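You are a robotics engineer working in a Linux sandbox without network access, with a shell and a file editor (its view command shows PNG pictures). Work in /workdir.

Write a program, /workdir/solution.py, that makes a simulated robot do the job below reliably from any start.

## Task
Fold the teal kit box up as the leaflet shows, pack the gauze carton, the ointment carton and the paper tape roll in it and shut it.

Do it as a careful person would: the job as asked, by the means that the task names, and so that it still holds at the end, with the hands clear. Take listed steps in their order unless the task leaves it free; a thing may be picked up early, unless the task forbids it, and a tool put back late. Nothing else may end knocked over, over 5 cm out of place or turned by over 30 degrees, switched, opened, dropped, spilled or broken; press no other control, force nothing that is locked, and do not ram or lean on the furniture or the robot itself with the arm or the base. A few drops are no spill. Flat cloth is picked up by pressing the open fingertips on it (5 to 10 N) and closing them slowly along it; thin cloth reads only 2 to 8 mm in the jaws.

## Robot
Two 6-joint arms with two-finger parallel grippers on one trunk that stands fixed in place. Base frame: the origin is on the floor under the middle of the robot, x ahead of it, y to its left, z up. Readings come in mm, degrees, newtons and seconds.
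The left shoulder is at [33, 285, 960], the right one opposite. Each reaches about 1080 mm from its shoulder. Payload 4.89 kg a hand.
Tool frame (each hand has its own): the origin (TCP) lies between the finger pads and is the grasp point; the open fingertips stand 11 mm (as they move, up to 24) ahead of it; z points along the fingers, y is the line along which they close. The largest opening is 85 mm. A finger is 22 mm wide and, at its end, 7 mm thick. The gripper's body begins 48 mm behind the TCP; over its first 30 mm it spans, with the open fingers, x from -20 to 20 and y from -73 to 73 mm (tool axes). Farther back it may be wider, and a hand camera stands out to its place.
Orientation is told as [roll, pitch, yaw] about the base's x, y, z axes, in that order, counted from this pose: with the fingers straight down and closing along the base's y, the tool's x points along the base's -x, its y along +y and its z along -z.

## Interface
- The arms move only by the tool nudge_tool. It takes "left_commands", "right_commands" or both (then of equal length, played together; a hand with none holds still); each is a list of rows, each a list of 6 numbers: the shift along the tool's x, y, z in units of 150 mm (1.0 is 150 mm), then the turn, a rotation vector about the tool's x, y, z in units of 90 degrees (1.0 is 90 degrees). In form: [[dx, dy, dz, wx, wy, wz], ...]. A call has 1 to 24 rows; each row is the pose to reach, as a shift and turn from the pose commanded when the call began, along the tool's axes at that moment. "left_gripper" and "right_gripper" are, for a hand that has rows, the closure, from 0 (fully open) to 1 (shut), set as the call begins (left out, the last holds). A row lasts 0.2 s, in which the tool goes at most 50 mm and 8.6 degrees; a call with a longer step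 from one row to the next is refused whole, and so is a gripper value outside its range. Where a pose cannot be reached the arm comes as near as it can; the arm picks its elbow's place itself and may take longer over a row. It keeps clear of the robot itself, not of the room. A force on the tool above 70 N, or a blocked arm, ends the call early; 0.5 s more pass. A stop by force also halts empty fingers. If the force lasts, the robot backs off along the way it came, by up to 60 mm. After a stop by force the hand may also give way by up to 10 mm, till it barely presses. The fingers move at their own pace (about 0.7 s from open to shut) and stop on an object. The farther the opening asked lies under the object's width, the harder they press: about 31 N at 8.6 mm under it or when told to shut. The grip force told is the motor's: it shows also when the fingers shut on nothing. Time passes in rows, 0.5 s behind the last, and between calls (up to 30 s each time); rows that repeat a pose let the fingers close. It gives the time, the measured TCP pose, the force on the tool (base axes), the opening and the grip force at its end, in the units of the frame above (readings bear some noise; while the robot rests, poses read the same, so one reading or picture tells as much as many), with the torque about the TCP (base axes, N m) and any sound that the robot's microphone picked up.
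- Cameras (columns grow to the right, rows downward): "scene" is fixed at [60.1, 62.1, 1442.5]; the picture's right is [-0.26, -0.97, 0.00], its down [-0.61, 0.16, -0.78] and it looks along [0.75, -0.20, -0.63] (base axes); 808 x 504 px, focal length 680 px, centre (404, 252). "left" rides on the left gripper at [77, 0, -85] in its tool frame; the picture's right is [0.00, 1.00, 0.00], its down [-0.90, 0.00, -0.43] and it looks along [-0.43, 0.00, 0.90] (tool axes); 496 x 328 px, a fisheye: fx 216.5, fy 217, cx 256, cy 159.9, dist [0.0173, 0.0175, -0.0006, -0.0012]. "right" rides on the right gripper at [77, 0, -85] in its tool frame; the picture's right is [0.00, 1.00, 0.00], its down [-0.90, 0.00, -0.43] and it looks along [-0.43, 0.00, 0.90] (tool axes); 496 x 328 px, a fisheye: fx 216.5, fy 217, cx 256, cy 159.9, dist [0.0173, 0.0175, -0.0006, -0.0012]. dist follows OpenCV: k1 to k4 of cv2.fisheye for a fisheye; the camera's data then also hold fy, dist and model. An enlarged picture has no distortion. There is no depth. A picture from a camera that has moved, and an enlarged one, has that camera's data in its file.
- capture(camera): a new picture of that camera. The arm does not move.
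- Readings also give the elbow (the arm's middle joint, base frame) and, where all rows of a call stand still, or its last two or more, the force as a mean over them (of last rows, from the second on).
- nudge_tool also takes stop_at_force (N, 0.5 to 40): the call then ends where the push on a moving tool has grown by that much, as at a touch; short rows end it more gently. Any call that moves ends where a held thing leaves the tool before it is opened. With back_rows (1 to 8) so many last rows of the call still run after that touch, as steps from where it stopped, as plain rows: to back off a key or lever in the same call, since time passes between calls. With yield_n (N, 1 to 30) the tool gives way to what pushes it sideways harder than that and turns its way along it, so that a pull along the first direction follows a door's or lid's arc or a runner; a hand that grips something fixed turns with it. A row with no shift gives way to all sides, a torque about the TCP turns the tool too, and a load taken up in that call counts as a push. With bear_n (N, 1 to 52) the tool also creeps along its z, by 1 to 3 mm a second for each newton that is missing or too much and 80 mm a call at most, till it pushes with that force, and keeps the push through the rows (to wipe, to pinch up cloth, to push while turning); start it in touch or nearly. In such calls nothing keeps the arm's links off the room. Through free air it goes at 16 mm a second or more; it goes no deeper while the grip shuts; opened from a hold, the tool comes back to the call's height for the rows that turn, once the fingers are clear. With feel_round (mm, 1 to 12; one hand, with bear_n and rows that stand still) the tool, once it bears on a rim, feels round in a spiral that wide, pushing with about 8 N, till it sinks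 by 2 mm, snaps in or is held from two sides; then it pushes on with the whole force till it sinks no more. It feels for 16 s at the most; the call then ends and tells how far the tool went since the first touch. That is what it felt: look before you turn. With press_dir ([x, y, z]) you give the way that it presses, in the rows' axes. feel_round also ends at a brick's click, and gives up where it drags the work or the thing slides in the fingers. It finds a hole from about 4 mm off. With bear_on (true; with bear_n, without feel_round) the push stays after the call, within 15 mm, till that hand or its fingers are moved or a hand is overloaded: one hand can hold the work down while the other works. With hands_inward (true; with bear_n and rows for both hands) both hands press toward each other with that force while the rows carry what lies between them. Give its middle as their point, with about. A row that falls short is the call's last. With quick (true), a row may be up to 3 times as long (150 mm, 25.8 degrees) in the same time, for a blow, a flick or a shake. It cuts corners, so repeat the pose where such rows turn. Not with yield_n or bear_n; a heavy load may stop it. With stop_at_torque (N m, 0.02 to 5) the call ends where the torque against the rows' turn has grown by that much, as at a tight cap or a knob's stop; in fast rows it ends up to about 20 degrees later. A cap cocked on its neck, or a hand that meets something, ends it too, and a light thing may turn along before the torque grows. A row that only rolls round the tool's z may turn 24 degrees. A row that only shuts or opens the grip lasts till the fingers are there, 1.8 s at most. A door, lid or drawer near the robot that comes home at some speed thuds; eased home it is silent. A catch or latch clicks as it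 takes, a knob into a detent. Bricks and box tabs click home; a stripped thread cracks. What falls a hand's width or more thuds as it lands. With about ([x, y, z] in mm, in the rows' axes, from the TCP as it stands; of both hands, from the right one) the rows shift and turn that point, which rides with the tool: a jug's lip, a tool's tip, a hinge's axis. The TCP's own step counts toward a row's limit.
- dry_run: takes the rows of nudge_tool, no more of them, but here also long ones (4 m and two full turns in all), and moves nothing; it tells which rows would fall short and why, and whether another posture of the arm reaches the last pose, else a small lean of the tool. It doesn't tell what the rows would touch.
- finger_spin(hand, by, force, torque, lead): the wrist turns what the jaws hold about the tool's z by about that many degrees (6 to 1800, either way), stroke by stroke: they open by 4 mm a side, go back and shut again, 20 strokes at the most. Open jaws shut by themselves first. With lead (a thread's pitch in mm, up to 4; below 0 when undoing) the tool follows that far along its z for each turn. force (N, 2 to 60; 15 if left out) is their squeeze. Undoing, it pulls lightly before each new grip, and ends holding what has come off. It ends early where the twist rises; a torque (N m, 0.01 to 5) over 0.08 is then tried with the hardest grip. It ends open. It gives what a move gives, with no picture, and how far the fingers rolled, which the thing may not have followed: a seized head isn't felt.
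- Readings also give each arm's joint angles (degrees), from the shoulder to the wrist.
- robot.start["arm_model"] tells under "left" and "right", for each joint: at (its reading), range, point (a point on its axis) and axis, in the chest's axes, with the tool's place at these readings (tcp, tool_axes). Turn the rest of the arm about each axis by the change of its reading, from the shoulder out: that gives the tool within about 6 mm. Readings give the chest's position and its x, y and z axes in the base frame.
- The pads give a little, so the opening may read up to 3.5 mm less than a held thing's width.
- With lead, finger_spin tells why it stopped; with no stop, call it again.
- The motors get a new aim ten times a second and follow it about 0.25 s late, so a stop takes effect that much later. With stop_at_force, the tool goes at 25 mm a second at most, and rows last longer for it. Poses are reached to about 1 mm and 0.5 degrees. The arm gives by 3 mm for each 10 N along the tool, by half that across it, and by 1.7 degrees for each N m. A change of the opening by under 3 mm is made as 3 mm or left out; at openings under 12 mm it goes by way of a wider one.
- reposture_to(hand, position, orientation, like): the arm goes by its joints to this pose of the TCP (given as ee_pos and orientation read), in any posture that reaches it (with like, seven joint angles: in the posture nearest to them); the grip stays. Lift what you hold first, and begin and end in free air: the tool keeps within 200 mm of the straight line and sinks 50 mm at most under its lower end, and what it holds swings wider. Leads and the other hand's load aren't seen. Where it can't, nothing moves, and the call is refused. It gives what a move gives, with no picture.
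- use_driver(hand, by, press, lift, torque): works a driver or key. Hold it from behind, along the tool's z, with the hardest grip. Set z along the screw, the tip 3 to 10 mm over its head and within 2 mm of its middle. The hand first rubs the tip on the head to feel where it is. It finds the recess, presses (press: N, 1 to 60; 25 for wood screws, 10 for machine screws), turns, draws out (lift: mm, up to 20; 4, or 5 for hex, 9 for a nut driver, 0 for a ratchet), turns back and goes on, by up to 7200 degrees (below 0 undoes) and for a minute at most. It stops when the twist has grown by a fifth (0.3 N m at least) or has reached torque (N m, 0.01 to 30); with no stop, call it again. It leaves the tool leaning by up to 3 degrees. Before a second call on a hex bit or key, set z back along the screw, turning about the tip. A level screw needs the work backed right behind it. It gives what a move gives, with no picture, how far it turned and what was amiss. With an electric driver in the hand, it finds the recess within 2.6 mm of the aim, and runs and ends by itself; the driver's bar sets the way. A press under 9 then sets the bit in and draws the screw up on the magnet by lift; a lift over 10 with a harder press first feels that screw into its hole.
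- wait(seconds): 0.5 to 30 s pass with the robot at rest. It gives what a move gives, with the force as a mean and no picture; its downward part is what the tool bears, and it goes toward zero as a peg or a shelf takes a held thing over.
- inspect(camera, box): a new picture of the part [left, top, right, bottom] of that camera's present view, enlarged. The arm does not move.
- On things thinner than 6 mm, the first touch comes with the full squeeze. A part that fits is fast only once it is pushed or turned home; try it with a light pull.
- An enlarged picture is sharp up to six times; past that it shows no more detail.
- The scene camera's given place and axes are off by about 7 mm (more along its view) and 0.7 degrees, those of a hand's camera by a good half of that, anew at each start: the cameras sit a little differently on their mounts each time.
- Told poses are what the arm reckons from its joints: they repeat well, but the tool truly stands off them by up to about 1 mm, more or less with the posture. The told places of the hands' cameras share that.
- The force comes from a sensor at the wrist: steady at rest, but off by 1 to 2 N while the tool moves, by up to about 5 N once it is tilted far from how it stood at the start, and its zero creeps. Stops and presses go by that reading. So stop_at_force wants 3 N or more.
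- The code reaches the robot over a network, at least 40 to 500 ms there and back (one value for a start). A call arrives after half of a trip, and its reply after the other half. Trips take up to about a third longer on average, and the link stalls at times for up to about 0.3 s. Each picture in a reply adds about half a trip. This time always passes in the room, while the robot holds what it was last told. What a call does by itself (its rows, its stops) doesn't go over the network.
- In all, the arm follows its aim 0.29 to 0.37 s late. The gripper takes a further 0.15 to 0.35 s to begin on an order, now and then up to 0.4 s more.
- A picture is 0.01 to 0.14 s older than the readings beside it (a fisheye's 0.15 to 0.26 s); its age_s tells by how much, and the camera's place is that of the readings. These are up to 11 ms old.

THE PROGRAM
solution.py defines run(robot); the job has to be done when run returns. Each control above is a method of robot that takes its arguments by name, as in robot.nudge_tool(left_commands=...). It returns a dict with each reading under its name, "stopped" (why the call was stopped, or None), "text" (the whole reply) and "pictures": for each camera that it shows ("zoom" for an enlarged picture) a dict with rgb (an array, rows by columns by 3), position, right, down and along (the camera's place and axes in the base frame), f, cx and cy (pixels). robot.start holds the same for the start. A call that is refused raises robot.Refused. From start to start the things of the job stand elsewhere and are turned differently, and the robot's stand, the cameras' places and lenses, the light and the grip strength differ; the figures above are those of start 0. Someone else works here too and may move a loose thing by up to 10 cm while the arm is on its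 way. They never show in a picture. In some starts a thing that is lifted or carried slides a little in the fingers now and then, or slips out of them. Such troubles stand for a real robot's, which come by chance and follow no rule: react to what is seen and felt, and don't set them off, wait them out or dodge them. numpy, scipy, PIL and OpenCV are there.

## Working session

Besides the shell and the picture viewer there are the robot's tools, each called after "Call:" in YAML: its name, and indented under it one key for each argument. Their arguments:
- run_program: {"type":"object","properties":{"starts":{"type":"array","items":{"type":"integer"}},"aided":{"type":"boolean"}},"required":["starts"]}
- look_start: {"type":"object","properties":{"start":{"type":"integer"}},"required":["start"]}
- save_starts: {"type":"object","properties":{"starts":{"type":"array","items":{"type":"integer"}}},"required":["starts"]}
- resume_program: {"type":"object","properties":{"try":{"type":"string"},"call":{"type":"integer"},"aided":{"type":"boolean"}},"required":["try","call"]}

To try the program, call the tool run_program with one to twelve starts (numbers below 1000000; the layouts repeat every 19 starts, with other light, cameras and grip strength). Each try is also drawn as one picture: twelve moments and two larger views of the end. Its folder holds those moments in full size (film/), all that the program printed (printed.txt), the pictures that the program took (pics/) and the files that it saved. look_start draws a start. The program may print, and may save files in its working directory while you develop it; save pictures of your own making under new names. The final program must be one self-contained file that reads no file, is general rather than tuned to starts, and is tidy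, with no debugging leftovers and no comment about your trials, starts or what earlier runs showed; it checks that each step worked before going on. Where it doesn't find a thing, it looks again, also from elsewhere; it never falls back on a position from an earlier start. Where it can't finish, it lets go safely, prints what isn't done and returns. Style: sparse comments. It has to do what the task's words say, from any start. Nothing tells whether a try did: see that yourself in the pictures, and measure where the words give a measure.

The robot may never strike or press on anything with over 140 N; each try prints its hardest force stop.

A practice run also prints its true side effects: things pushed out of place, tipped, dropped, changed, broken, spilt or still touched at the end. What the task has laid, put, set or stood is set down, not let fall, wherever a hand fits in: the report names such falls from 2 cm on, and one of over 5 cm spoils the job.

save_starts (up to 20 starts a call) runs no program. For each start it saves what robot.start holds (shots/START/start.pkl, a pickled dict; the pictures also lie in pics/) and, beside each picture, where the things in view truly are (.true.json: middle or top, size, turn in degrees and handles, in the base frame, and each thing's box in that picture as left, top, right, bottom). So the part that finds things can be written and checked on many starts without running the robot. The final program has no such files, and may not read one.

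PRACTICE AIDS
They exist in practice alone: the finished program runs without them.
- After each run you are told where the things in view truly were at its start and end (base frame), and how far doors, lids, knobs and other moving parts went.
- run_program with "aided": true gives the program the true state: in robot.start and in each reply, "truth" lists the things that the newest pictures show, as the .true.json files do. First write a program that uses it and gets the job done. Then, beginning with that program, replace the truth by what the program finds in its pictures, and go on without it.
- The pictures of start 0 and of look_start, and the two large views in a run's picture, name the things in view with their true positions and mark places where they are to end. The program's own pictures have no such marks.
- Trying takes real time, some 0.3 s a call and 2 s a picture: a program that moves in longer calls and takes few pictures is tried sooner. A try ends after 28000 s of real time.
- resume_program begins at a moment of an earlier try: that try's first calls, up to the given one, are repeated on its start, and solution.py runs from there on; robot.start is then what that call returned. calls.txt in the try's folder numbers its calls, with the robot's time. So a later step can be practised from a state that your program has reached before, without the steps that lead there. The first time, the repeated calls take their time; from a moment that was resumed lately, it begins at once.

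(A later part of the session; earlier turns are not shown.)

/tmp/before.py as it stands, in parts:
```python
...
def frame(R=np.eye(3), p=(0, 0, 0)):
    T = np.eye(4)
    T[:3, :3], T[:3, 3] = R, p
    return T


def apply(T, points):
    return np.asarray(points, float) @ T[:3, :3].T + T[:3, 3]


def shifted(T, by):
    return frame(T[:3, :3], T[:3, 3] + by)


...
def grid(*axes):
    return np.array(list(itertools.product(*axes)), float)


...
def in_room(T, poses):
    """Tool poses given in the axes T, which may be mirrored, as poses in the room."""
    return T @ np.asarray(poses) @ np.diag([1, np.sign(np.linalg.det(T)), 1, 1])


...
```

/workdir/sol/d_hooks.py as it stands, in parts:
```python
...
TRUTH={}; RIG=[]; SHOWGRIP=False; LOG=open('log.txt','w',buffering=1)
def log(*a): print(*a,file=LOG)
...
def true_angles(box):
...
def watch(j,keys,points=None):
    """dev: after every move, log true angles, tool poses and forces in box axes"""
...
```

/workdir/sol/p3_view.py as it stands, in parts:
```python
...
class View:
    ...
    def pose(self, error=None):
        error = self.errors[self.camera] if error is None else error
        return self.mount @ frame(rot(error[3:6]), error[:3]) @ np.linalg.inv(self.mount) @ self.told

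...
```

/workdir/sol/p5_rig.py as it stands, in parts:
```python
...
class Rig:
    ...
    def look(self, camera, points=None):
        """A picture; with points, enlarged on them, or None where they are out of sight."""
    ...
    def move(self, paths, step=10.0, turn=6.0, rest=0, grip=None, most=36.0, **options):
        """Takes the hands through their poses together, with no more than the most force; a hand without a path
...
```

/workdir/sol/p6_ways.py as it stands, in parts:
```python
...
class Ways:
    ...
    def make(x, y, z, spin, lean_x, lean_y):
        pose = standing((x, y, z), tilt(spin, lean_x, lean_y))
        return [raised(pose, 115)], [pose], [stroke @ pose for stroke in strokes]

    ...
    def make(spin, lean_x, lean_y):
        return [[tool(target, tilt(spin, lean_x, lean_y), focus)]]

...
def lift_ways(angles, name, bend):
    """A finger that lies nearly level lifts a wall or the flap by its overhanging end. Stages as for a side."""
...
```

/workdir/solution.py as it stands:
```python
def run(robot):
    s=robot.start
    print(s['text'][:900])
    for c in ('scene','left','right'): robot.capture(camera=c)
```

```bash
cd /workdir && cat sol/p5_rig.py; cat sol/d_hooks.py
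```

```text
# ---------------------------------------------------------------- moving

GRIP_STEP = 3.0  # the fingers close on a carton in steps this small, so as not to dent it
FELT = 3.0  # the least grip force that tells of a thing between them


def rest_pose(hand, blocks):
    """A high pose, as far out of the scene camera's way as the room allows."""
    poses = chain(hand, np.array([(pan, -22.0, 104, 82, 90, 0) for pan in (-20, -10, 0, 10)]))[0]
    return poses[np.minimum(Posture(hand, poses, WIDEST).room(blocks), 60).argmax()]


class Slipped(Failed):
    """A held thing left the fingers."""


class Rig:
    """The robot's controls, in poses of the room."""

    def __init__(self, robot):
        self.robot, self.reading = robot, robot.start
        self.aim = {h: self.pose(h) for h in HANDS}
        self.target = dict(self.aim)
        self.opening = {h: min(self.width(h), WIDEST) for h in HANDS}
        self.load = {h: () for h in HANDS}
        self.heard, self.trail = '', []
        self.errors = {camera: np.zeros(6) for camera in ('scene', *HANDS)}
        self.first_pose = dict(self.aim)
        self.first_view = {c: self.view(c, robot.start['pictures'].get(c) or robot.capture(camera=c)['pictures'][c])
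                           for c in self.errors}

    def pose(self, hand):
        R = Rotation.from_euler('xyz', self.reading[hand + '_orientation'], degrees=True).as_matrix()
        return frame(R @ DOWN, self.reading[hand + '_ee_pos'])

    def force(self, hand):
        return np.array(self.reading[hand + '_force'], float)

    def width(self, hand):
        return self.reading[hand + '_grip_width']

    def squeeze(self, hand):
        return self.reading[hand + '_grip_force']

    def listen(self, reply):
        self.heard += ' '.join(line for line in reply['text'].splitlines() if line.startswith('heard'))
        return reply

    def note(self, reply):
        self.reading = reply
        return self.listen(reply)

    def wait(self, seconds):
        self.note(self.robot.wait(seconds=seconds))

    def view(self, camera, picture):
        arms = [Posture(h, self.pose(h), min(self.width(h), WIDEST), self.load[h]) for h in HANDS]
        balls = np.vstack([MAST] + [np.c_[arm.balls, arm.radii + 3] for arm in arms])
        return View(camera, picture, self.pose(camera)[:3, :3] if camera in HANDS else np.eye(3), self.errors, balls)

    def look(self, camera, points=None):
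        """A picture; with points, enlarged on them, or None where they are out of sight."""
        if points is None:
            return self.view(camera, self.listen(self.robot.capture(camera=camera))['pictures'][camera])
        lens = self.first_view[camera]
        if camera in HANDS:
            points = apply(self.first_pose[camera] @ np.linalg.inv(self.pose(camera)), points)
        pixels = lens.project(points)
        pixels = pixels[lens.inside(pixels)]
        if len(pixels) < 4:
            return None
        size = lens.size
        middle, half = (pixels.max(0) + pixels.min(0)) / 2, np.ptp(pixels, axis=0) / 2 + 12
        if (half > 0.36 * size).any():
            return self.look(camera)
        half = size * max((half / size).max(), 0.125)
        middle = np.clip(middle, half, size - half)
        reply = self.robot.inspect(camera=camera, box=[int(v) for v in (*(middle - half), *(middle + half))])
        return self.view(camera, self.listen(reply)['pictures']['zoom'])

    def rows(self, keys, step, turn):
        """Key poses of both hands, filled in so that no step is too long, each with its key's number."""
        rows, last = [], self.aim
        for number, key in enumerate(keys):
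            count = max(1, *(int(np.ceil(np.max(np.divide(gap(last[h], key[h]), (step, turn))))) for h in HANDS))
            rows += [(number, {h: blend(last[h], key[h], (k + 1) / count) for h in HANDS}) for k in range(count)]
            last = key
        return rows

    def move(self, paths, step=10.0, turn=6.0, rest=0, grip=None, most=36.0, **options):
        """Takes the hands through their poses together, with no more than the most force; a hand without a path
        keeps its target. Tells whether it ended at a touch."""
        paths = {h: np.reshape(paths.get(h, self.target[h]), (-1, 4, 4)) for h in HANDS}
        count = max(map(len, paths.values())) + rest
        keys = [{h: path[min(k, len(path) - 1)] for h, path in paths.items()} for k in range(count)]
        self.target = dict(keys[-1])
        passed = [dict(self.aim)]
        self.trail.append((passed, {h: self.opening[h] for h in grip or ()}))
        self.opening.update(grip or {})
        grips = {h + '_gripper': float(1 - opening / WIDEST) for h, opening in (grip or {}).items()}
        rows, stops = self.rows(keys, step, turn), 0
        while rows:
            part, rows = rows[:24], rows[24:]
            commands = {}
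            for h in HANDS:
                steps = [np.linalg.inv(self.aim[h]) @ row[h] for _, row in part]
                commands[h + '_commands'] = [[*(S[:3, 3] / 150), *(rotvec(S[:3, :3]) / 90)] for S in steps]
            stop = self.note(self.robot.nudge_tool(**commands, **grips, **options))['stopped']
            self.aim, grips = dict(part[-1][1]), {}
            if not stop:
                short = dict(re.findall(r'(left|right) hand out of reach[^:]*: row (\d+)', self.reading['text']))
                passed += [row for _, row in part[:min((int(number) - 1 for number in short.values()), default=None)]]
                self.settle(short)
                if max(np.linalg.norm(self.force(h)) for h in HANDS) > most:
                    self.target = dict(self.aim)
                    raise Failed('a hand met something hard')
                continue
            done = min(int(re.search(r'row (\d+)|$', stop).group(1) or 1), len(part))
            self.aim = {h: self.pose(h) for h in HANDS}
            off = [sum(sum(gap(row[h], self.aim[h])) for h in HANDS) for _, row in part[:done]]
            passed += [row for _, row in part[:np.argmin(off)]]
            stops += 1
            if 'left the tool' in stop and not any(map(len, self.load.values())) and stops < 5:
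                rows = self.rows(keys[part[done - 1][0]:], step, turn)
                continue
            self.target = dict(self.aim)
            if 'as was asked' in stop:
                return True
            raise (Slipped if 'left the tool' in stop else Failed)(stop.split(';')[0])
        return False

    def draw_back(self):
        """Undoes all moves since the empty hands were last in free air; a held thing goes back to its place."""
        trail = self.trail[::-1]
        try:
            for passed, openings in trail:
                self.move({h: [row[h] for row in passed[::-1]] for h in HANDS}, step=25, turn=8, rest=1, most=np.inf)
                for hand, opening in openings.items():
                    self.load[hand] = self.load[hand] if opening <= self.opening[hand] else ()
                    self.grip(hand, opening)
        finally:
            self.trail = []

    def grip(self, hand, opening):
        if abs(opening - self.opening[hand]) > 0.5:
            self.move({}, rest=4, grip={hand: opening})

    def check_grip(self, hand):
        """The fingers close a little further before they count as empty."""
        if self.squeeze(hand) < FELT:
            self.grip(hand, self.opening[hand] - GRIP_STEP)
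            self.trail.pop()
        if self.squeeze(hand) < FELT:
            raise Slipped('the fingers are empty')

    def settle(self, hands):
        """In free air, or where an arm has fallen short, the measured pose is what counts as commanded."""
        for hand in hands:
            distance, angle = gap(self.aim[hand], self.pose(hand))
            self.aim[hand] = self.pose(hand)
            if distance > 15 or angle > 6:
                self.target = dict(self.aim)
                raise NoWay(f'the {hand} hand did not get to its place')

    def posture(self, hand, poses=None):
        return Posture(hand, self.target[hand] if poses is None else poses, self.opening[hand], self.load[hand])

    def route(self, hand, start, goal, other, blocks, plain):
        """A path from pose to pose that keeps clear of the blocks and the other arm."""
        other = self.posture(OTHER[hand], other)

        def room(poses):
            arm = self.posture(hand, poses)
            return np.minimum(np.minimum(arm.room(blocks), arm.own_room()),
                              ball_gaps(arm.balls, arm.shy_radii, other.balls, other.shy_radii) - 10)

        def free(poses):
            away = np.linalg.norm(poses[:, None, :3, 3] - ends[:, :3, 3], axis=-1)
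            return room(poses) >= np.minimum(22, (room_at_ends - 4 + 0.15 * away).min(1))

        ends = np.array([start, goal])
        room_at_ends = room(ends)
        paths = trial_paths(hand, ends, None if plain else free) if room_at_ends[1] > -3 else ()
        return next((thinned(poses) for poses in paths if free(poses).all()), None)

    def travel(self, goals, blocks, openings=None, step=48):
        """Brings the hands to their goals, one after the other; one that is in the way goes to rest first."""
        empty = not any(map(len, self.load.values()))
        for hand, opening in (openings or {}).items():
            self.grip(hand, min(opening, self.opening[hand]))
        for hand in HANDS:
            idle, other = hand not in goals, OTHER[hand]
            if idle and other in goals:
                arms = self.posture(hand), self.posture(other, goals[other])
                if ball_gaps(arms[0].balls, arms[0].radii, arms[1].balls, arms[1].radii) < 130:
                    goals = goals | {hand: rest_pose(hand, blocks)}
        goals = [(h, T) for h, T in goals.items() if max(gap(self.target[h], T)) > 0.5]
        asides = [[]] + [[(h, rest_pose(h, blocks))] for h in HANDS]
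        asides += [asides[1] + asides[2], asides[2] + asides[1]]
        named = dict(goals)
        for plain, aside, order in itertools.product((True, False), asides, itertools.permutations(goals)):
            poses, legs = dict(self.target), []
            for hand, goal in aside + list(order):
                path = self.route(hand, poses[hand], goal, poses[OTHER[hand]], blocks, plain)
                if path is None:
                    break
                poses[hand] = goal
                legs.append((hand, path))
            else:
                for hand, path in legs:
                    self.trail = [] if empty else self.trail
                    self.move({hand: path}, step=step, turn=8.4, rest=2)
                    self.settle([hand])
                for hand, opening in (openings or {}).items():
                    self.grip(hand, opening)
                self.trail = [] if empty else self.trail
                return
        raise NoWay(f"no free way for the {' and '.join(named)} hand")


PACE = np.array([1, 1, 1, 0.6, 0.6, 0.3])  # how much each joint's turn moves the arm


def small_steps(*stations):
    """Joint angles in small steps, from the first of these through the others."""
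    return np.vstack([np.linspace(a, b, int(np.abs((b - a) * PACE).max() / 1.5) + 2)[1:]
                      for a, b in zip(stations, stations[1:])])


def trial_paths(hand, ends, free):
    """Paths between two poses within the joints' ranges, the plainest first; with a test for free poses, also a
    roundabout one."""
    first, last = joints(hand, ends)
    low, high = np.min([JOINT_LOW, first, last], 0) - 2, np.max([JOINT_HIGH, first, last], 0) + 2
    count = int(np.max(np.divide(gap(*ends), (12, 3)))) + 2
    straight = np.array([blend(*ends, t) for t in np.linspace(0, 1, count)])
    q = joints(hand, straight)
    if ((q > low) & (q < high)).all() and np.abs(np.diff(q, axis=0)).max() < 8:
        yield straight[1:]
    for lifts in sorted(itertools.product((0, 50, 110, 190), repeat=2), key=sum):
        lifted = joints(hand, np.array([shifted(pose, lift * Z) for pose, lift in zip(ends, lifts)]))
        lifted[:, 2] = np.maximum(lifted[:, 2], np.minimum([first[2], last[2]], 15))
        if ((lifted > low) & (lifted < high)).all():
            yield chain(hand, small_steps(first, *lifted, last))[0]
    low, high = np.maximum(low, np.minimum(first, last) - 45), np.minimum(high, np.maximum(first, last) + 45)
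    stations = free and roundabout(first, last, low, high, lambda angles: free(chain(hand, angles)[0]))
    if stations:
        yield chain(hand, small_steps(*stations))[0]


def roundabout(first, last, low, high, free):
    """Stations of a way by the joints: free strokes branch out from both ends till they meet."""
    random, trees = np.random.default_rng(0), ([[first]], [[last]])

    def grow(tree, goal):
        branch = min(tree, key=lambda known: np.linalg.norm((known[-1] - goal) * PACE))
        way = small_steps(branch[-1], goal)
        count = np.argmin([*free(way), False])
        if count:
            tree.append(branch + [way[count - 1]])
        return count == len(way)

    for k in range(200):
        one, other = trees[k % 2], trees[1 - k % 2]
        grow(one, random.uniform(low, high))
        if grow(other, one[-1][-1]):
            left, stations = trees[0][-1][1:] + trees[1][-1][::-1], [first]
            while left:
                skip = max([0] + [n for n, q in enumerate(left) if free(small_steps(stations[-1], q)).all()])
                stations, left = stations + [left[skip]], left[skip + 1:]
            return stations
    return None


def thinned(poses):
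    """As few of the poses as keep each step within one row."""
    kept = [poses[0]]
    for pose, following in zip(poses, poses[1:]):
        distance, angle = gap(kept[-1], following)
        if distance > 42 or angle > 8:
            kept.append(pose)
    return np.array(kept + [poses[-1]])


# ---- dev hooks
import pickle,time,traceback
np.set_printoptions(suppress=True,precision=1,linewidth=200)
TRUTH={}; RIG=[]; SHOWGRIP=False; LOG=open('log.txt','w',buffering=1)
def log(*a): print(*a,file=LOG)
def GAP(d):
    A=[Posture(h,frame(Rotation.from_euler('xyz',d[h+'_orientation'],degrees=True).as_matrix()@DOWN,d[h+'_ee_pos']),min(85,d[h+'_grip_width'])) for h in HANDS]
    G=np.linalg.norm(A[0].balls[:,None]-A[1].balls,axis=-1)-A[0].radii[:,None]-A[1].radii; i,k=np.unravel_index(G.argmin(),G.shape)
    return f'gap {G.min():.0f} {i-A[0].gripper},{k-A[1].gripper} own {A[0].own_room():.0f} {A[1].own_room():.0f}'
class Spy:
    def __init__(s,r): s.r=r; s.n=0; s.start=r.start; s.take(r.start); s.Refused=r.Refused
    def take(s,d):
        t=d.get('truth') or []
        if isinstance(t,dict): t=t.get('things',t)
        for x in t: TRUTH[x['name']]=x
        return d
    def __getattr__(s,name):
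        def call(**k):
            s.n+=1; d=s.take(getattr(s.r,name)(**k))
            if d.get('stopped') and 'as was asked' not in d['stopped']: log('  STOP',s.n,d['stopped'][:70])
            for l in d['text'].splitlines():
                if l.startswith('heard'): log('  ',s.n,l[:50])
                if 'out of reach' in l: log('  REACH',s.n,l[:200],GAP(d))
            if name=='nudge_tool':
                for h in HANDS:
                    if h+'_gripper' in k and RIG and SHOWGRIP: log('   grip',s.n,h[0],round(85*(1-k[h+'_gripper']),1),d[h+'_grip_width'],d[h+'_grip_force'])
                F=[np.linalg.norm(d[h+'_force']) for h in HANDS]
                if max(F)>32: log('   force',s.n,np.array(d['left_force']),np.array(d['right_force']))
            return d
        return call
def true_angles(box):
    near,far=('right','left') if np.linalg.det(box.T)>0 else ('left','right')
    key={'front':'front wall','top':'wall top','inner':'inner wall','back':'back wall','lid':'lid'}
    out={}
    for n in NAMES[1:]:
        k=key.get(n,n.replace('near',near).replace('far',far).replace('wing','lid wing'))
        t=TRUTH.get('teal kit box '+k) if n!='flap' else next((v for m,v in TRUTH.items() if 'flap' in m),None)
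        if t and 'now' in t: out[n]=t['now']
    return out
def short(n): return ''.join(w[0] for w in n.split()) if ' ' in n else n
def _report(self,box,spread,hinges,found,total,attempt):
    t=TRUTH.get('teal kit box'); A=true_angles(box) if t else {}
    e=f"err {box.T[:2,3]-t['centre'][:2]} {wrap(heading(box.T[:3,1])-90-t['yaw']):.1f}" if t else ''
    L=np.linalg.inv(self.table)@box.T
    log(f' {self.rig.robot.n} see{attempt or ""} {L[0,3]:.0f},{L[1,3]:.0f},{wrap(heading(L[:3,0])):.1f}',e,f'{found/max(total,1):.2f}/{total} sd{spread.max():.1f}',
        *[f"{short(h)}={box.angles[h]:.0f}"+(f"({A[h]:.0f})" if h in A else '') for h in box.angles if h in hinges or (abs(A.get(h,box.angles[h])-box.angles[h])>5)])
Bench.report=_report
Job.note_trouble=lambda self,e: log(' TROUBLE',self.rig.robot.n,type(e).__name__,str(e)[:70],'in',*[f.name for f in traceback.extract_tb(e.__traceback__) if f.name!='g'][-4:])
def _ri(self,name):
    P=self.items[name]; t=TRUTH.get(name); L=np.linalg.inv(self.box.T)@P
    log(f' {self.rig.robot.n} {name[:5]} box {L[0,3]:.0f},{L[1,3]:.0f},{wrap(heading(L[:3,0]),180):.0f}',f"err {P[:2,3]-t['centre'][:2]} {wrap(heading(P[:3,0])-t['yaw'],90):.0f} z{t['centre'][2]:.0f} t{t.get('tilt',0)}" if t else '')
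Bench.report_item=_ri
_pics=Bench.pictures; _better=Bench.better_pictures
def _dumping(f):
    def g(self,points):
        V=f(self,points)
        if DUMP: pickle.dump(([dict(v.__dict__,rgb=v.rgb.round().astype(np.uint8),pixels=None) for v in V],self.box.T,self.box.angles,dict(TRUTH)),open(f'v{self.rig.robot.n:03d}.pkl','wb'))
        return V
    return g
Bench.pictures=_dumping(_pics); Bench.better_pictures=_dumping(_better); DUMP=True
_plan=Bench.plan
def _planned(self,*a,**k):
    P=_plan(self,*a,**k); log('   plan',*[f'{h[0]}{[round(float(v)) for v in c]}'.replace(' ','') for h,_,c in P]); return P
Bench.plan=_planned
_ps=Job.plan_shift
def _pls(self,*a,**k):
    P=_ps(self,*a,**k)
    if P is None: return P
    log('   plan',P[1][0],'turn',P[0].turn,'lean',P[0].lean,*[[round(float(v)) for v in c[1]] for c in P[2:]]); return P
Job.plan_shift=_pls
_st=Job.plan_stations
def _pst(self):
    inv=np.linalg.inv(self.table)
    log('room: edge',self.table[:3,3],round(heading(self.table[:3,1]),1),'ends',np.round(self.ends),'leaflet',apply(inv,self.leaflet[:3,3]).round(),'box',apply(inv,self.box.T[:3,3]).round(),{n[0]:apply(inv,P[:3,3])[:2].round().tolist() for n,P in self.seen().items()})
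    for n in self.seen(): _ri(self,n)
    _st(self); log('stations',*[f'{short(n)}:{self.along(self.stations[n]):.0f}' for n in STEPS],'d',self.direction(self.box.T))
Job.plan_stations=_pst
STATES={}
def dump(j): return dict(T=j.box.T,angles=j.box.angles,table=j.table,ends=j.ends,leaflet=j.leaflet,items=j.items,errors=j.rig.errors,bends=j.bends,stations=j.stations,coming=j.coming,opening=j.rig.opening,target=j.rig.target)
def plain(v): return {k:plain(x) for k,x in v.items()} if isinstance(v,dict) else np.round(v,5).tolist() if v is not None else None
def restore(j,d):
    j.box=Box(np.array(d['T']),d['angles']); j.table=np.array(d['table']); j.ends=d['ends']; j.leaflet=np.array(d['leaflet'])
    j.items={k:None if v is None else np.array(v) for k,v in d['items'].items()}; j.bends.update({k:v for k,v in d['bends'].items() if k in j.bends}); j.rig.opening.update(d['opening'])
    j.stations={k:np.array(T) for k,T in d['stations'].items()}; j.coming=[np.array(T) for T in d['coming']]
    for k,v in d['errors'].items(): j.rig.errors[k][:]=v
def traced(cls,name):
    f=getattr(cls,name)
    def g(self,*a,**k):
        STATES[self.rig.robot.n]=plain(dump(self)) if self.table is not None else None
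        pickle.dump(STATES,open('states.pkl','wb'))
        log(f'#{self.rig.robot.n} {name}',*[x if isinstance(x,str) else round(x) for x in a if isinstance(x,(str,int,float))])
        return f(self,*a,**k)
    setattr(cls,name,g)
for _n in ('plan_stations','drag','fold','lay_lid_flat','roll_over','carry','shut','shift_item','draw_near','draw_free','change_station','push_in','let_go'):
    if hasattr(Job,_n): traced(Job,_n)
_settle=Rig.settle
def _settled(self,hands):
    for h in hands:
        d,a=gap(self.pose(h),self.aim[h])
        if d>4 or a>2: log('   SHORT',self.robot.n,h,round(d),round(a),'q',np.array(self.reading[h+'_joint angles']),'want',joints(h,self.target[h]))
    _settle(self,hands)
Rig.settle=_settled
_check=Rig.check_grip
def _checked(self,h):
    log('   holds',self.robot.n,round(self.opening[h],1),self.width(h),self.squeeze(h)); return _check(self,h)
Rig.check_grip=_checked
_run=run
def run(robot):
    r=Spy(robot); r.n+=FIRST
    try:
        if not CODE: _run(r)
        else:
            j=Job(r)
            if STATE: restore(j,STATE)
            try: exec(CODE,globals()|{'j':j,'robot':r})
            finally: STATES[r.n]=j.box and plain(dump(j)); pickle.dump(STATES,open('states.pkl','wb'))
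    except Exception: print(traceback.format_exc()[-400:]); log(traceback.format_exc()); robot.capture(camera='scene')
    t=TRUTH.get('teal kit box')
    if t: log('#',r.n,'end',{short(k):round(v) for k,v in true_angles(Box(np.eye(4))).items()})
def watch(j,keys,points=None):
    """dev: after every move, log true angles, tool poses and forces in box axes"""
    rig=j.rig; mv=rig.move; T=j.box.T; L=np.linalg.inv(T)
    def g(paths,*a,**k):
        try: return mv(paths,*a,**k)
        finally:
            rig.look('scene',apply(T,grid((-95,95),(-130,0),(0,90)) if points is None else points)); A=true_angles(j.box); tb=TRUTH['teal kit box']
            log(' w',rig.robot.n,*[f'{short(k)}{A.get(k,-99):.0f}' for k in keys],*[f"{h[0]}{apply(L@rig.pose(h),(0,0,tip_lead(rig.width(h)))).round().astype(int).tolist()}F{(rig.force(h)@T[:3,:3]).round().astype(int).tolist()}w{rig.width(h):.0f}/{rig.reading[h+'_grip_force']:.0f}".replace(' ','') for h in (paths or HANDS)],'box',apply(L,tb['centre'])[:2].round(),round(wrap(tb['yaw']+90-heading(T[:3,1]))))
    rig.move=g
```

```bash
cd /workdir && ls runs/076_start119 runs/076_start119/pics runs/076_start119/film; cat runs/076_start119/printed.txt | head -30; cat tb.py | head -40; cat t_ov.py; cat mk.py; cat drop.txt; cat fin.py
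```

```text
runs/076_start119:
calls.txt
film
film.png
pics
printed.txt
solution.py

runs/076_start119/film:
00_0s.png
01_26s.png
02_52s.png
03_115s.png
04_145s.png
05_189s.png
06_250s.png
07_319s.png
08_406s.png
09_515s.png
10_645s.png
11_744s.png

runs/076_start119/pics:
381_scene.json
381_scene.png
382_left.json
382_left.png
383_right.json
383_right.png
time_s: 743.5
left_ee_pos: [606.0, -273.8, 767.3]
left_orientation: [0.1, 0.0, -105.2]
left_force: [-0.9, 1.4, 2.5]
left_wrist_torque: [-0.01, -0.09, 0.0]
left_grip_width: 0.0
left_grip_force: 30.7
left_joint angles: [43.1, 68.5, 0.0, 37.3, 105.9, 90.0, -62.1]
left_elbow: [343.9, 145.0, 1116.0]
right_ee_pos: [612.2, -405.1, 769.6]
right_orientation: [-0.8, -59.9, 45.8]
right_force: [0.2, -0.2, 1.1]
right_wrist_torque: [-0.33, 0.24, -0.25]
right_grip_width: 0.0
right_grip_force: 32.7
right_joint angles: [-36.6, 45.5, 0.0, 134.0, 193.9, 31.1, -73.8]
right_elbow: [307.0, -595.0, 1258.0]
left joints allow a turn about the tool's z of: [110.0, -230.0]
right joints allow a turn about the tool's z of: [250.0, -100.0]
chest position: [-0.2, 0.1, 960.0]
chest axes: [[1.0, 0.0, 0.0001], [0.0, 1.0, 0.0], [-0.0001, 0.0, 1.0]]
stops so far: 1, the hardest at 70 N
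stopped in row 17 (left hand): the fo
import pickle,json,time,sys,glob,os
for p in sorted(glob.glob('sol/p[1-8]*.py')):
    if 'survey' not in p: exec(compile(open(p).read(),p,'exec'))
np.set_printoptions(suppress=True,precision=1,linewidth=200)
class Still:
    def __init__(s,n): s.start=pickle.load(open(f'shots/{n}/start.pkl','rb'))
def truth(s):
    T={}
    for c in ('scene','left','right'):
        for t in json.load(open(f'shots/{s}/pics/000_{c}.true.json'))['things']: T[t['name']]=t
    return T
def sheet(I,cols,w,h=.64,name='/tmp/a.png'):
    I=[cv2.resize(np.clip(np.nan_to_num(i),0,255).astype(np.uint8),(w,int(w*h)),interpolation=cv2.INTER_AREA) for i in I]
    while len(I)%cols: I.append(I[0]*0)
    cv2.imwrite(name,np.vstack([np.hstack(I[k:k+cols]) for k in range(0,len(I),cols)])[:,:,::-1])
def first(s):
    f=f'/tmp/first{s}.pkl'
    rig=Rig(Still(s)); V=list(rig.first_view.values())
    if os.path.exists(f):
        T,E=pickle.load(open(f,'rb')); rig.errors.update(E); return rig,V,Box(T)
    b=search_box(Box(frame(p=teal_patch(V[0],740))),V,110,range(0,360,8))
    b,sd=fit_box(b,V,reaches=(20,12,8,5,3,2),cameras=rig.errors,height=20)
    pickle.dump((b.T,rig.errors),open(f,'wb'))
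    return rig,V,b
def restored(run,call=None):
    f=sorted(glob.glob(f'runs/{run}*/states.pkl'))[0]; S=pickle.load(open(f,'rb')); d=S[call or max(S)]; s=int(f.split('start')[1].split('/')[0].split('_')[0])%19
    j=Job(Still(s)); j.box=Box(np.array(d['T']),d['angles']); j.table=np.array(d['table']); j.ends=d['ends']; j.leaflet=np.array(d['leaflet'])
    j.items={k:None if v is None else np.array(v) for k,v in d['items'].items()}; j.rig.opening.update(d['opening']); j.rig.target={h:np.array(v) for h,v in d['target'].items()}; j.rig.aim=dict(j.rig.target)
    j.stations={k:np.array(T) for k,T in d['stations'].items()}; j.coming=[np.array(T) for T in d['coming']]; return j
exec(open('tb.py').read())
def load(f):
    V,T,A,TR=pickle.load(open(f,'rb')); out=[]
    for d in V:
        v=View.__new__(View); v.__dict__.update(d); v.rgb=v.rgb.astype(np.float32); out.append(v)
    return out,Box(T,A),TR
def overlay(box,v,k=2):
    im=cv2.resize(255*(np.clip(v.rgb,0,255)/255)**.7,None,fx=k,fy=k,interpolation=cv2.INTER_CUBIC).astype(np.float32)
    m=cv2.resize(v.clear.astype(np.uint8),im.shape[1::-1],interpolation=cv2.INTER_NEAREST)==0; im[m]=im[m]*.7+[40,0,40]
    panels,flat,px,n=outline(box,v)
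    if len(panels):
        size=np.median(np.linalg.norm(placed(box,panels,flat)-v.eye(),axis=1))/v.focal[0]
        f=np.isfinite(teal_ends(v,px,n,max(1.5/size,1.5)))
        for p,ok in zip(px,f): cv2.circle(im,tuple(((p+.5)*k).astype(int)),3,(255,255,0) if ok else (255,0,0),-1)
        cv2.putText(im,f'{v.camera} {f.sum()}/{len(f)}',(10,40),0,1.3,(255,255,255),2)
    return im
if __name__=='__main__':
    I=[]
    for a in sys.argv[2:]:
        V,b,TR=load(sorted(glob.glob(f'runs/{sys.argv[1]}*/v{a}.pkl'))[0]); b=fit_box(b,V,reaches=(10,6,3,2,1.5))[0]
        I+=[overlay(b,v) for v in V]
    sheet(I,3,620)
import sys,glob,pickle
# mk.py ["stmt;;stmt" [RUN CALL]]  -> solution.py with dev hooks
s=''.join(open(p).read() for p in sorted(glob.glob('sol/p[1-8]*.py')))+open('sol/d_hooks.py').read()
s+=f"\nCODE={(sys.argv[1].replace(';;',chr(10)) if len(sys.argv)>1 else '')!r}\n"
if len(sys.argv)>2:
    S=pickle.load(open(sorted(glob.glob(f'runs/{sys.argv[2]}*/states.pkl'))[0],'rb')); s+=f'STATE={S[int(sys.argv[3])]!r}\nFIRST={sys.argv[3]}\n'
else: s+='STATE=None\nFIRST=0\n'
open('solution.py','w').write(s)
mv=j.rig.move; todo=dict(DROPS); cur=[None]; si=j.shift_item
def s(name,*a,**k): cur[0]=name[0]; return si(name,*a,**k)
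j.shift_item=s
def g(paths,*a,**k):
    for h in paths:
        if len(j.rig.load[h]) and k.get('step')==25 and todo.get(cur[0]) and len(paths[h])>1:
            x,y,yaw=todo[cur[0]].pop(0); P=paths[h][-1]; L=np.linalg.inv(j.box.T); mid=apply(P,np.array(j.rig.load[h])[:,:3]).mean(0)
            goal=apply(j.box.T,(x,y,apply(L,mid)[2])); G=frame(rot(yaw*Z),goal)@frame(p=-mid)@P
            todo2=todo[cur[0]]; todo[cur[0]]=[]; j.rig.travel({h:G},j.obstacles(),step=25); todo[cur[0]]=todo2
            for c in (0.0,1-j.rig.opening[h]/85): j.rig.note(robot.nudge_tool(**{h+'_commands':[[0]*6]*5,h+'_gripper':float(c)}))
            log('   DROPPED at',x,y,yaw); raise Slipped('injected')
    return mv(paths,*a,**k)
j.rig.move=g
for n in SIZES: j.put_in(n)
j.close();;j.let_go()
import glob,re
# the final program: the sources without the dev stubs
s=''.join(open(p).read() for p in sorted(glob.glob('sol/p[1-8]*.py')))
s=re.sub(r'    def (report|report_item|note_trouble)\(.*\n        pass\n\n','',s)
s=re.sub(r' *self\.(report|report_item|note_trouble)\(.*\n','',s)
assert 'report' not in s and 'pickle' not in s
open('solution.py','w').write(s.rstrip()+'\n'); compile(s,'solution.py','exec')
```

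```bash
cd /workdir && sed -n 325,345p runs/074_start119/calls.txt | cut -c1-260; ls runs/074_start119 | head; ls runs/074_start119/pics | wc -l
```

```text
325 720.1 s inspect
326 726.0 s nudge_tool
327 728.4 s nudge_tool
328 728.5 s inspect
329 728.7 s capture
330 728.9 s capture
331 731.3 s nudge_tool
332 733.4 s nudge_tool
333 735.0 s nudge_tool
334 737.5 s nudge_tool
335 739.7 s nudge_tool
336 743.5 s nudge_tool
337 747.3 s nudge_tool
338 749.8 s nudge_tool
339 752.8 s nudge_tool
340 754.8 s nudge_tool
341 757.3 s nudge_tool
342 759.9 s nudge_tool
343 760.0 s inspect
344 760.2 s capture
345 760.4 s capture
calls.txt
film
film.png
pics
printed.txt
solution.py
746
```

```bash
cd /workdir && cat runs/076_start119/printed.txt | tail -n +20 | cut -c1-900; python - <<'E'
import cv2,numpy as np
I=[cv2.imread(f'runs/076_start119/pics/{n}.png') for n in ('381_scene','382_left','383_right')]
I=[cv2.resize(i,(800,520)) for i in I]
f=cv2.imread('runs/076_start119/film/11_744s.png'); print(f.shape)
I.append(cv2.resize(f,(800,520)))
cv2.imwrite('/tmp/a.png',np.vstack([np.hstack(I[:2]),np.hstack(I[2:])]))
E
```

```text
chest position: [-0.2, 0.1, 960.0]
chest axes: [[1.0, 0.0, 0.0001], [0.0, 1.0, 0.0], [-0.0001, 0.0, 1.0]]
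stops so far: 1, the hardest at 70 N
stopped in row 17 (left hand): the fo
(400, 640, 3)
```

View /tmp/a.png

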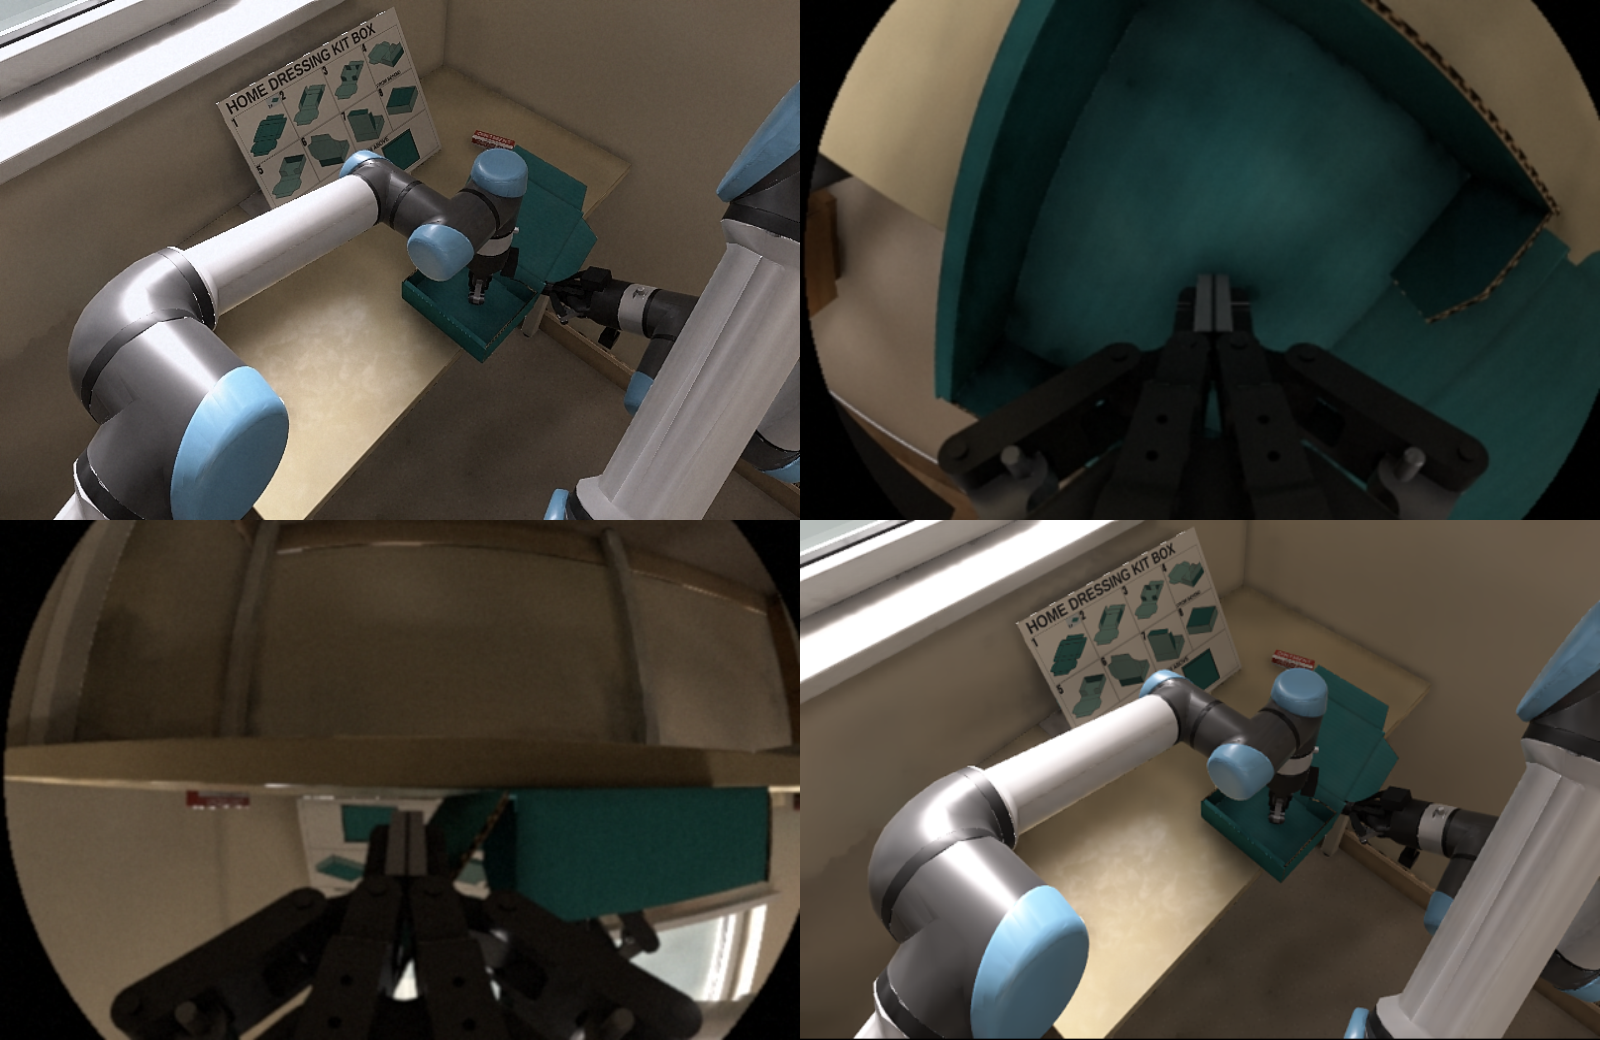

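```bash
cd /workdir && cat > /tmp/code.txt <<'E'
rig=j.rig
rig.look('scene')
t=TRUTH['teal kit box']; log(t)
ey=rot((t['yaw']+90)*Z)@X; hx=np.cross(ey,Z)
c=np.array([*t['centre'][:2],740.0])
if hx@(rig.pose('right')[:3,3]-c)<0: hx=-hx
T=frame(np.column_stack([hx,ey,Z]),c); j.box=Box(T); A=true_angles(j.box); log(A); j.box=Box(T,A)
W=lift_ways(A,'back',90); S=[in_room(T,s) for s in W.make(180,60,0)]
log('start off',S[2][0][:3,3]-rig.pose('right')[:3,3],gap(S[2][0],rig.pose('right')),'left at',apply(np.linalg.inv(T),rig.pose('left')[:3,3]))
watch(j,['back','lid','near side','far side','near back ear','far back ear','near wing','far wing'],grid((-95,95),(0,130),(0,90)))
for P in S[3]:
    rig.move({'right':P,'left':rig.target['left']},step=6,rest=1,most=200)
    log(TRUTH['teal kit box'].get('tilt'),TRUTH['teal kit box']['centre'])
E
python mk.py "$(cat /tmp/code.txt)"
```

```text
(no output)
```

Call:
resume_program:
  try: "074_start119"
  call: 335
  aided: true

```text
start 119: the program ran to its end; ended at 756 s after 24 calls; force stops 0; side effects: w kit is still touched; w kit back is still touched; picture: runs/077_start119/film.png
truly, at the start (base frame, mm): teal kit box middle [658.0, -114.0, 741.0], turned -145.0 degrees; gauze carton middle [851.0, -414.0, 751.0], turned 4.0 degrees; teal kit box inside top [659.0, -116.0, 743.0], turned -145.0 degrees; ointment carton middle [1011.0, -365.0, 750.0], turned -116.0 degrees; paper tape roll middle [417.0, 71.0, 749.0], turned -15.0 degrees; teal kit box right lid wing middle [683.0, -334.0, 741.0], turned to 0.0 degrees (shut 90.0, open 0.0); teal kit box right back ear middle [619.0, -261.0, 741.0], turned to 0.0 degrees (shut 90.0, open 0.0); teal kit box left front ear middle [695.0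, 34.0, 741.0], turned to -0.0 degrees (shut 90.0, open 0.0); teal kit box lid middle [768.0, -271.0, 741.0], turned to 0.0 degrees (shut 90.0, open 0.0); teal kit box inner wall middle [570.0, 11.0, 741.0], turned to 0.0 degrees (shut 90.0, open 0.0); teal kit box lid flap middle [819.0, -343.0, 741.0], turned to 0.0 degrees (shut 90.0, open 0.0); teal kit box wall top middle [586.0, -12.0, 741.0], turned to -0.0 degrees (shut 90.0, open 0.0); teal kit box right side middle [563.0, -181.0, 741.0], turned to 0.0 degrees (shut 90.0, open 0.0); teal kit box front wall middle [601.0, -34.0, 741.0], turned to -0.0 degrees (shut 90.0, open 0.0); teal kit box back wall middle [714.0, -195.0, 741.0], turned to -0.0 degrees (shut 90.0, open 0.0); teal kit box left side middle [752.0, -48.0, 741.0], turned to 0.0 degrees (shut 90.0, open 0.0)
truly, at the end (base frame, mm): teal kit box middle [607.0, -263.0, 741.0], turned -136.0 degrees; teal kit box inside top [609.0, -264.0, 743.0], turned -136.0 degrees; ointment carton middle [1011.0, -365.0, 750.0], turned -116.0 degrees; paper tape roll middle [417.0, 71.0, 749.0], turned -15.0 degrees; teal kit box right back ear middle [610.0, -358.0, 765.0], turned to 91.6 degrees (shut 90.0, open 0.0); teal kit box back wall middle [659.0, -316.0, 766.0], turned to 90.6 degrees (shut 90.0, open 0.0); teal kit box inner wall middle [561.0, -215.0, 767.0], turned to 95.2 degrees (shut 90.0, open 0.0); teal kit box front wall middle [556.0, -210.0, 766.0], turned to 89.4 degrees (shut 90.0, open 0.0); teal kit box wall top middle [558.0, -212.0, 790.0], turned to 83.9 degrees (shut 90.0, open 0.0); teal kit box right side middle [542.0, -327.0, 766.0], turned to 90.4 degrees (shut 90.0, open 0.0); teal kit box right lid wing middle [582.0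, -388.0, 862.0], turned to 0.0 degrees (shut 90.0, open 0.0); teal kit box left back ear middle [702.0, -269.0, 765.0], turned to 91.7 degrees (shut 90.0, open 0.0); teal kit box left side middle [673.0, -200.0, 766.0], turned to 90.4 degrees (shut 90.0, open 0.0); teal kit box lid middle [658.0, -315.0, 859.0], turned to 0.3 degrees (shut 90.0, open 0.0); teal kit box left lid wing middle [733.0, -242.0, 862.0], turned to 0.0 degrees (shut 90.0, open 0.0); teal kit box lid flap middle [657.0, -314.0, 947.0], turned to 0.0 degrees (shut 90.0, open 0.0)
truly, parts that move: teal kit box right lid wing turns from 90 (shut) to 0 (open) degrees: 0 at the start, 0 to 0 on the way, 0 at the end; teal kit box right back ear turns from 90 (shut) to 0 (open) degrees: 0 at the start, -45.1 to 153.8 on the way, 91.6 at the end; teal kit box left front ear turns from 90 (shut) to 0 (open) degrees: -0 at the start, -42.4 to 156.5 on the way, 89.6 at the end; teal kit box lid turns from 90 (shut) to 0 (open) degrees: 0 at the start, -0.3 to 0.6 on the way, 0.3 at the end; teal kit box inner wall turns from 90 (shut) to 0 (open) degrees: 0 at the start, -0.1 to 109 on the way, 95.2 at the end; teal kit box lid flap turns from 90 (shut) to 0 (open) degrees: 0 at the start, 0 to 0 on the way, 0 at the end; teal kit box wall top turns from 90 (shut) to 0 (open) degrees: -0 at the start, -0 to 98.6 on the way, 83.9 at the end; teal kit box right side turns from 90 (shut) to 0 (open) degrees: 0 at the start, 0 to 150.7 on the way, 90.4 at the end
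```

```bash
cd /workdir; cat runs/077_start119/log.txt | cut -c1-260; cat runs/077_start119/printed.txt | head
```

```text
{'name': 'teal kit box', 'centre': [608.0, -265.0, 741.0], 'size': [183.0, 148.0, 3.0], 'yaw': -135.0, 'tilt': 0, 'foot_top_z': [740.0, 743.0]}
{'front': 89.4, 'top': 83.9, 'inner': 95.2, 'back': 0.0, 'lid': -0.0, 'flap': 0.0, 'near side': 90.4, 'near front ear': 89.6, 'near back ear': 91.5, 'near wing': 0.0, 'far side': 90.4, 'far front ear': 89.6, 'far back ear': 91.7, 'far wing': 0.0}
start off [-0.4 -1.5  0.1] (np.float64(1.5198344111765336), np.float64(0.28284264067846715)) left at [ 8.6  5.9 26.4]
 w 6 back0 lid-0 ns90 fs90 nbe92 fbe92 nw0 fw0 r[76,96,-27]F[-1,-2,3]w0/33 l[9,6,2]F[0,-4,13]w0/31 box [ 0. -0.] 0
0 [608.0, -265.0, 741.0]
 w 8 back0 lid-0 ns90 fs90 nbe92 fbe92 nw0 fw0 r[76,101,-22]F[0,-2,3]w0/30 l[9,6,2]F[0,-4,13]w0/31 box [ 0. -0.] 0
0 [608.0, -265.0, 741.0]
 w 10 back7 lid-0 ns90 fs90 nbe92 fbe92 nw0 fw0 r[76,104,-17]F[-1,-3,2]w0/31 l[8,7,2]F[1,1,13]w0/31 box [-1.  1.] 1
0 [609.0, -265.0, 741.0]
 w 12 back12 lid-0 ns90 fs90 nbe92 fbe92 nw0 fw0 r[76,107,-12]F[0,-3,-4]w0/33 l[7,8,4]F[-1,2,14]w0/31 box [-1.  1.] 1
1 [610.0, -265.0, 743.0]
 w 14 back18 lid-0 ns90 fs90 nbe92 fbe92 nw0 fw0 r[76,109,-4]F[1,-2,-6]w0/33 l[7,8,5]F[-2,1,16]w0/31 box [-2.  2.] 1
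2 [611.0, -265.0, 744.0]
 w 16 back26 lid-0 ns90 fs90 nbe92 fbe92 nw0 fw0 r[76,108,3]F[1,-1,-8]w0/33 l[7,8,7]F[-2,-1,19]w0/31 box [-1.  1.] 1
3 [610.0, -265.0, 745.0]
 w 18 back59 lid-0 ns90 fs90 nbe92 fbe92 nw0 fw0 r[76,106,12]F[2,1,-4]w0/33 l[7,7,3]F[-1,-1,13]w0/31 box [-1. -0.] 1
0 [609.0, -264.0, 741.0]
 w 20 back74 lid0 ns90 fs90 nbe92 fbe92 nw0 fw0 r[76,100,19]F[1,2,-1]w0/33 l[7,7,2]F[-1,-2,13]w0/31 box [-1. -0.] 1
0 [609.0, -264.0, 741.0]
 w 22 back86 lid1 ns90 fs90 nbe92 fbe92 nw0 fw0 r[76,93,26]F[0,3,1]w0/33 l[7,7,2]F[-1,-2,13]w0/31 box [-1. -0.] 1
0 [609.0, -264.0, 741.0]
 w 24 back91 lid0 ns90 fs90 nbe92 fbe92 nw0 fw0 r[77,85,29]F[1,6,0]w0/33 l[8,5,2]F[0,-5,14]w0/31 box [-1. -2.] -1
0 [607.0, -263.0, 741.0]
# 24 end {'front': 89, 'top': 84, 'inner': 95, 'back': 91, 'lid': 0, 'flap': 0, 'ns': 90, 'nfe': 90, 'nbe': 92, 'nw': 0, 'fs': 90, 'ffe': 90, 'fbe': 92, 'fw': 0}
```

```bash
cd /workdir && cat > /tmp/code0.txt <<'E'
rig=j.rig
rig.look('scene')
t=TRUTH['teal kit box']
ey=rot((t['yaw']+90)*Z)@X; hx=np.cross(ey,Z)
c=np.array([*t['centre'][:2],740.0])+[0.4,1.5,0]
if hx@(rig.pose('right')[:3,3]-c)<0: hx=-hx
T=frame(np.column_stack([hx,ey,Z]),c); j.box=Box(T); A=true_angles(j.box); j.box=Box(T,A)
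W=lift_ways(A,'back',90); S=[in_room(T,s) for s in W.make(180,60,0)]
watch(j,['back','lid'],grid((-95,95),(0,130),(0,90)))
if EXTRA: rig.move({'left':shifted(rig.target['left'],-EXTRA*Z)},rest=3)
for part in (S[3][:4],S[3][4:5],S[3][5:6],S[3][6:7],S[3][7:]) if SPLIT else [S[3]]:
    rig.move({'right':part,'left':rig.target['left']},step=6,rest=1,most=200)
    log(TRUTH['teal kit box'].get('tilt'),TRUTH['teal kit box']['centre'])
E
python mk.py "EXTRA=0;SPLIT=0;;$(cat /tmp/code0.txt)"
```

```text
(no output)
```

Call:
resume_program:
  try: "074_start119"
  call: 335
  aided: true

```text
start 119: the program ran to its end; ended at 745 s after 6 calls; force stops 0; side effects: w kit is still touched; w kit back is still touched; picture: runs/078_start119/film.png
truly, at the start (base frame, mm): teal kit box middle [658.0, -114.0, 741.0], turned -145.0 degrees; gauze carton middle [851.0, -414.0, 751.0], turned 4.0 degrees; teal kit box inside top [659.0, -116.0, 743.0], turned -145.0 degrees; ointment carton middle [1011.0, -365.0, 750.0], turned -116.0 degrees; paper tape roll middle [417.0, 71.0, 749.0], turned -15.0 degrees; teal kit box right lid wing middle [683.0, -334.0, 741.0], turned to 0.0 degrees (shut 90.0, open 0.0); teal kit box right back ear middle [619.0, -261.0, 741.0], turned to 0.0 degrees (shut 90.0, open 0.0); teal kit box left front ear middle [695.0, 34.0, 741.0], turned to -0.0 degrees (shut 90.0, open 0.0); teal kit box lid middle [768.0, -271.0, 741.0], turned to 0.0 degrees (shut 90.0, open 0.0); teal kit box inner wall middle [570.0, 11.0, 741.0], turned to 0.0 degrees (shut 90.0, open 0.0); teal kit box lid flap middle [819.0, -343.0, 741.0], turned to 0.0 degrees (shut 90.0, open 0.0); teal kit box wall top middle [586.0, -12.0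, 741.0], turned to -0.0 degrees (shut 90.0, open 0.0); teal kit box right side middle [563.0, -181.0, 741.0], turned to 0.0 degrees (shut 90.0, open 0.0); teal kit box front wall middle [601.0, -34.0, 741.0], turned to -0.0 degrees (shut 90.0, open 0.0); teal kit box back wall middle [714.0, -195.0, 741.0], turned to -0.0 degrees (shut 90.0, open 0.0); teal kit box left side middle [752.0, -48.0, 741.0], turned to 0.0 degrees (shut 90.0, open 0.0)
truly, at the end (base frame, mm): teal kit box middle [607.0, -263.0, 741.0], turned -136.0 degrees; teal kit box inside top [608.0, -264.0, 743.0], turned -136.0 degrees; ointment carton middle [1011.0, -365.0, 750.0], turned -116.0 degrees; paper tape roll middle [417.0, 71.0, 749.0], turned -15.0 degrees; teal kit box right back ear middle [609.0, -358.0, 765.0], turned to 91.6 degrees (shut 90.0, open 0.0); teal kit box back wall middle [658.0, -316.0, 766.0], turned to 90.6 degrees (shut 90.0, open 0.0); teal kit box inner wall middle [561.0, -214.0, 767.0], turned to 95.2 degrees (shut 90.0, open 0.0); teal kit box front wall middle [556.0, -209.0, 766.0], turned to 89.4 degrees (shut 90.0, open 0.0); teal kit box wall top middle [558.0, -211.0, 790.0], turned to 83.9 degrees (shut 90.0, open 0.0); teal kit box right side middle [541.0, -326.0, 766.0], turned to 90.4 degrees (shut 90.0, open 0.0); teal kit box right lid wing middle [581.0, -388.0, 862.0], turned to 0.0 degrees (shut 90.0, open 0.0); teal kit box left back ear middle [702.0, -269.0, 765.0], turned to 91.7 degrees (shut 90.0, open 0.0); teal kit box left side middle [673.0, -200.0, 766.0], turned to 90.4 degrees (shut 90.0, open 0.0); teal kit box lid middle [657.0, -315.0, 859.0], turned to 0.2 degrees (shut 90.0, open 0.0); teal kit box left lid wing middle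 [733.0, -243.0, 862.0], turned to 0.0 degrees (shut 90.0, open 0.0); teal kit box lid flap middle [656.0, -315.0, 947.0], turned to 0.0 degrees (shut 90.0, open 0.0)
truly, parts that move: teal kit box right lid wing turns from 90 (shut) to 0 (open) degrees: 0 at the start, 0 to 0 on the way, 0 at the end; teal kit box right back ear turns from 90 (shut) to 0 (open) degrees: 0 at the start, 0 to 91.6 on the way, 91.6 at the end; teal kit box left front ear turns from 90 (shut) to 0 (open) degrees: -0 at the start, -0 to -0 on the way, -0 at the end; teal kit box lid turns from 90 (shut) to 0 (open) degrees: 0 at the start, 0 to 0.2 on the way, 0.2 at the end; teal kit box inner wall turns from 90 (shut) to 0 (open) degrees: 0 at the start, 0 to 95.2 on the way, 95.2 at the end; teal kit box lid flap turns from 90 (shut) to 0 (open) degrees: 0 at the start, 0 to 0 on the way, 0 at the end; teal kit box wall top turns from 90 (shut) to 0 (open) degrees: -0 at the start, -0 to 83.9 on the way, 83.9 at the end; teal kit box right side turns from 90 (shut) to 0 (open) degrees: 0 at the start, 0 to 90.4 on the way, 90.4 at the end
```

```bash
cd /workdir && cat runs/078_start119/log.txt | cut -c1-200; python mk.py "EXTRA=3;SPLIT=1;;$(cat /tmp/code0.txt)"
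```

```text
 w 6 back91 lid0 r[76,85,28]F[0,5,1]w0/33 l[10,6,3]F[0,-6,14]w0/31 box [ 1. -1.] -1
0 [607.0, -263.0, 741.0]
# 6 end {'front': 89, 'top': 84, 'inner': 95, 'back': 91, 'lid': 0, 'flap': 0, 'ns': 90, 'nbe': 92, 'nw': 0, 'fs': 90, 'fbe': 92, 'fw': 0}
```

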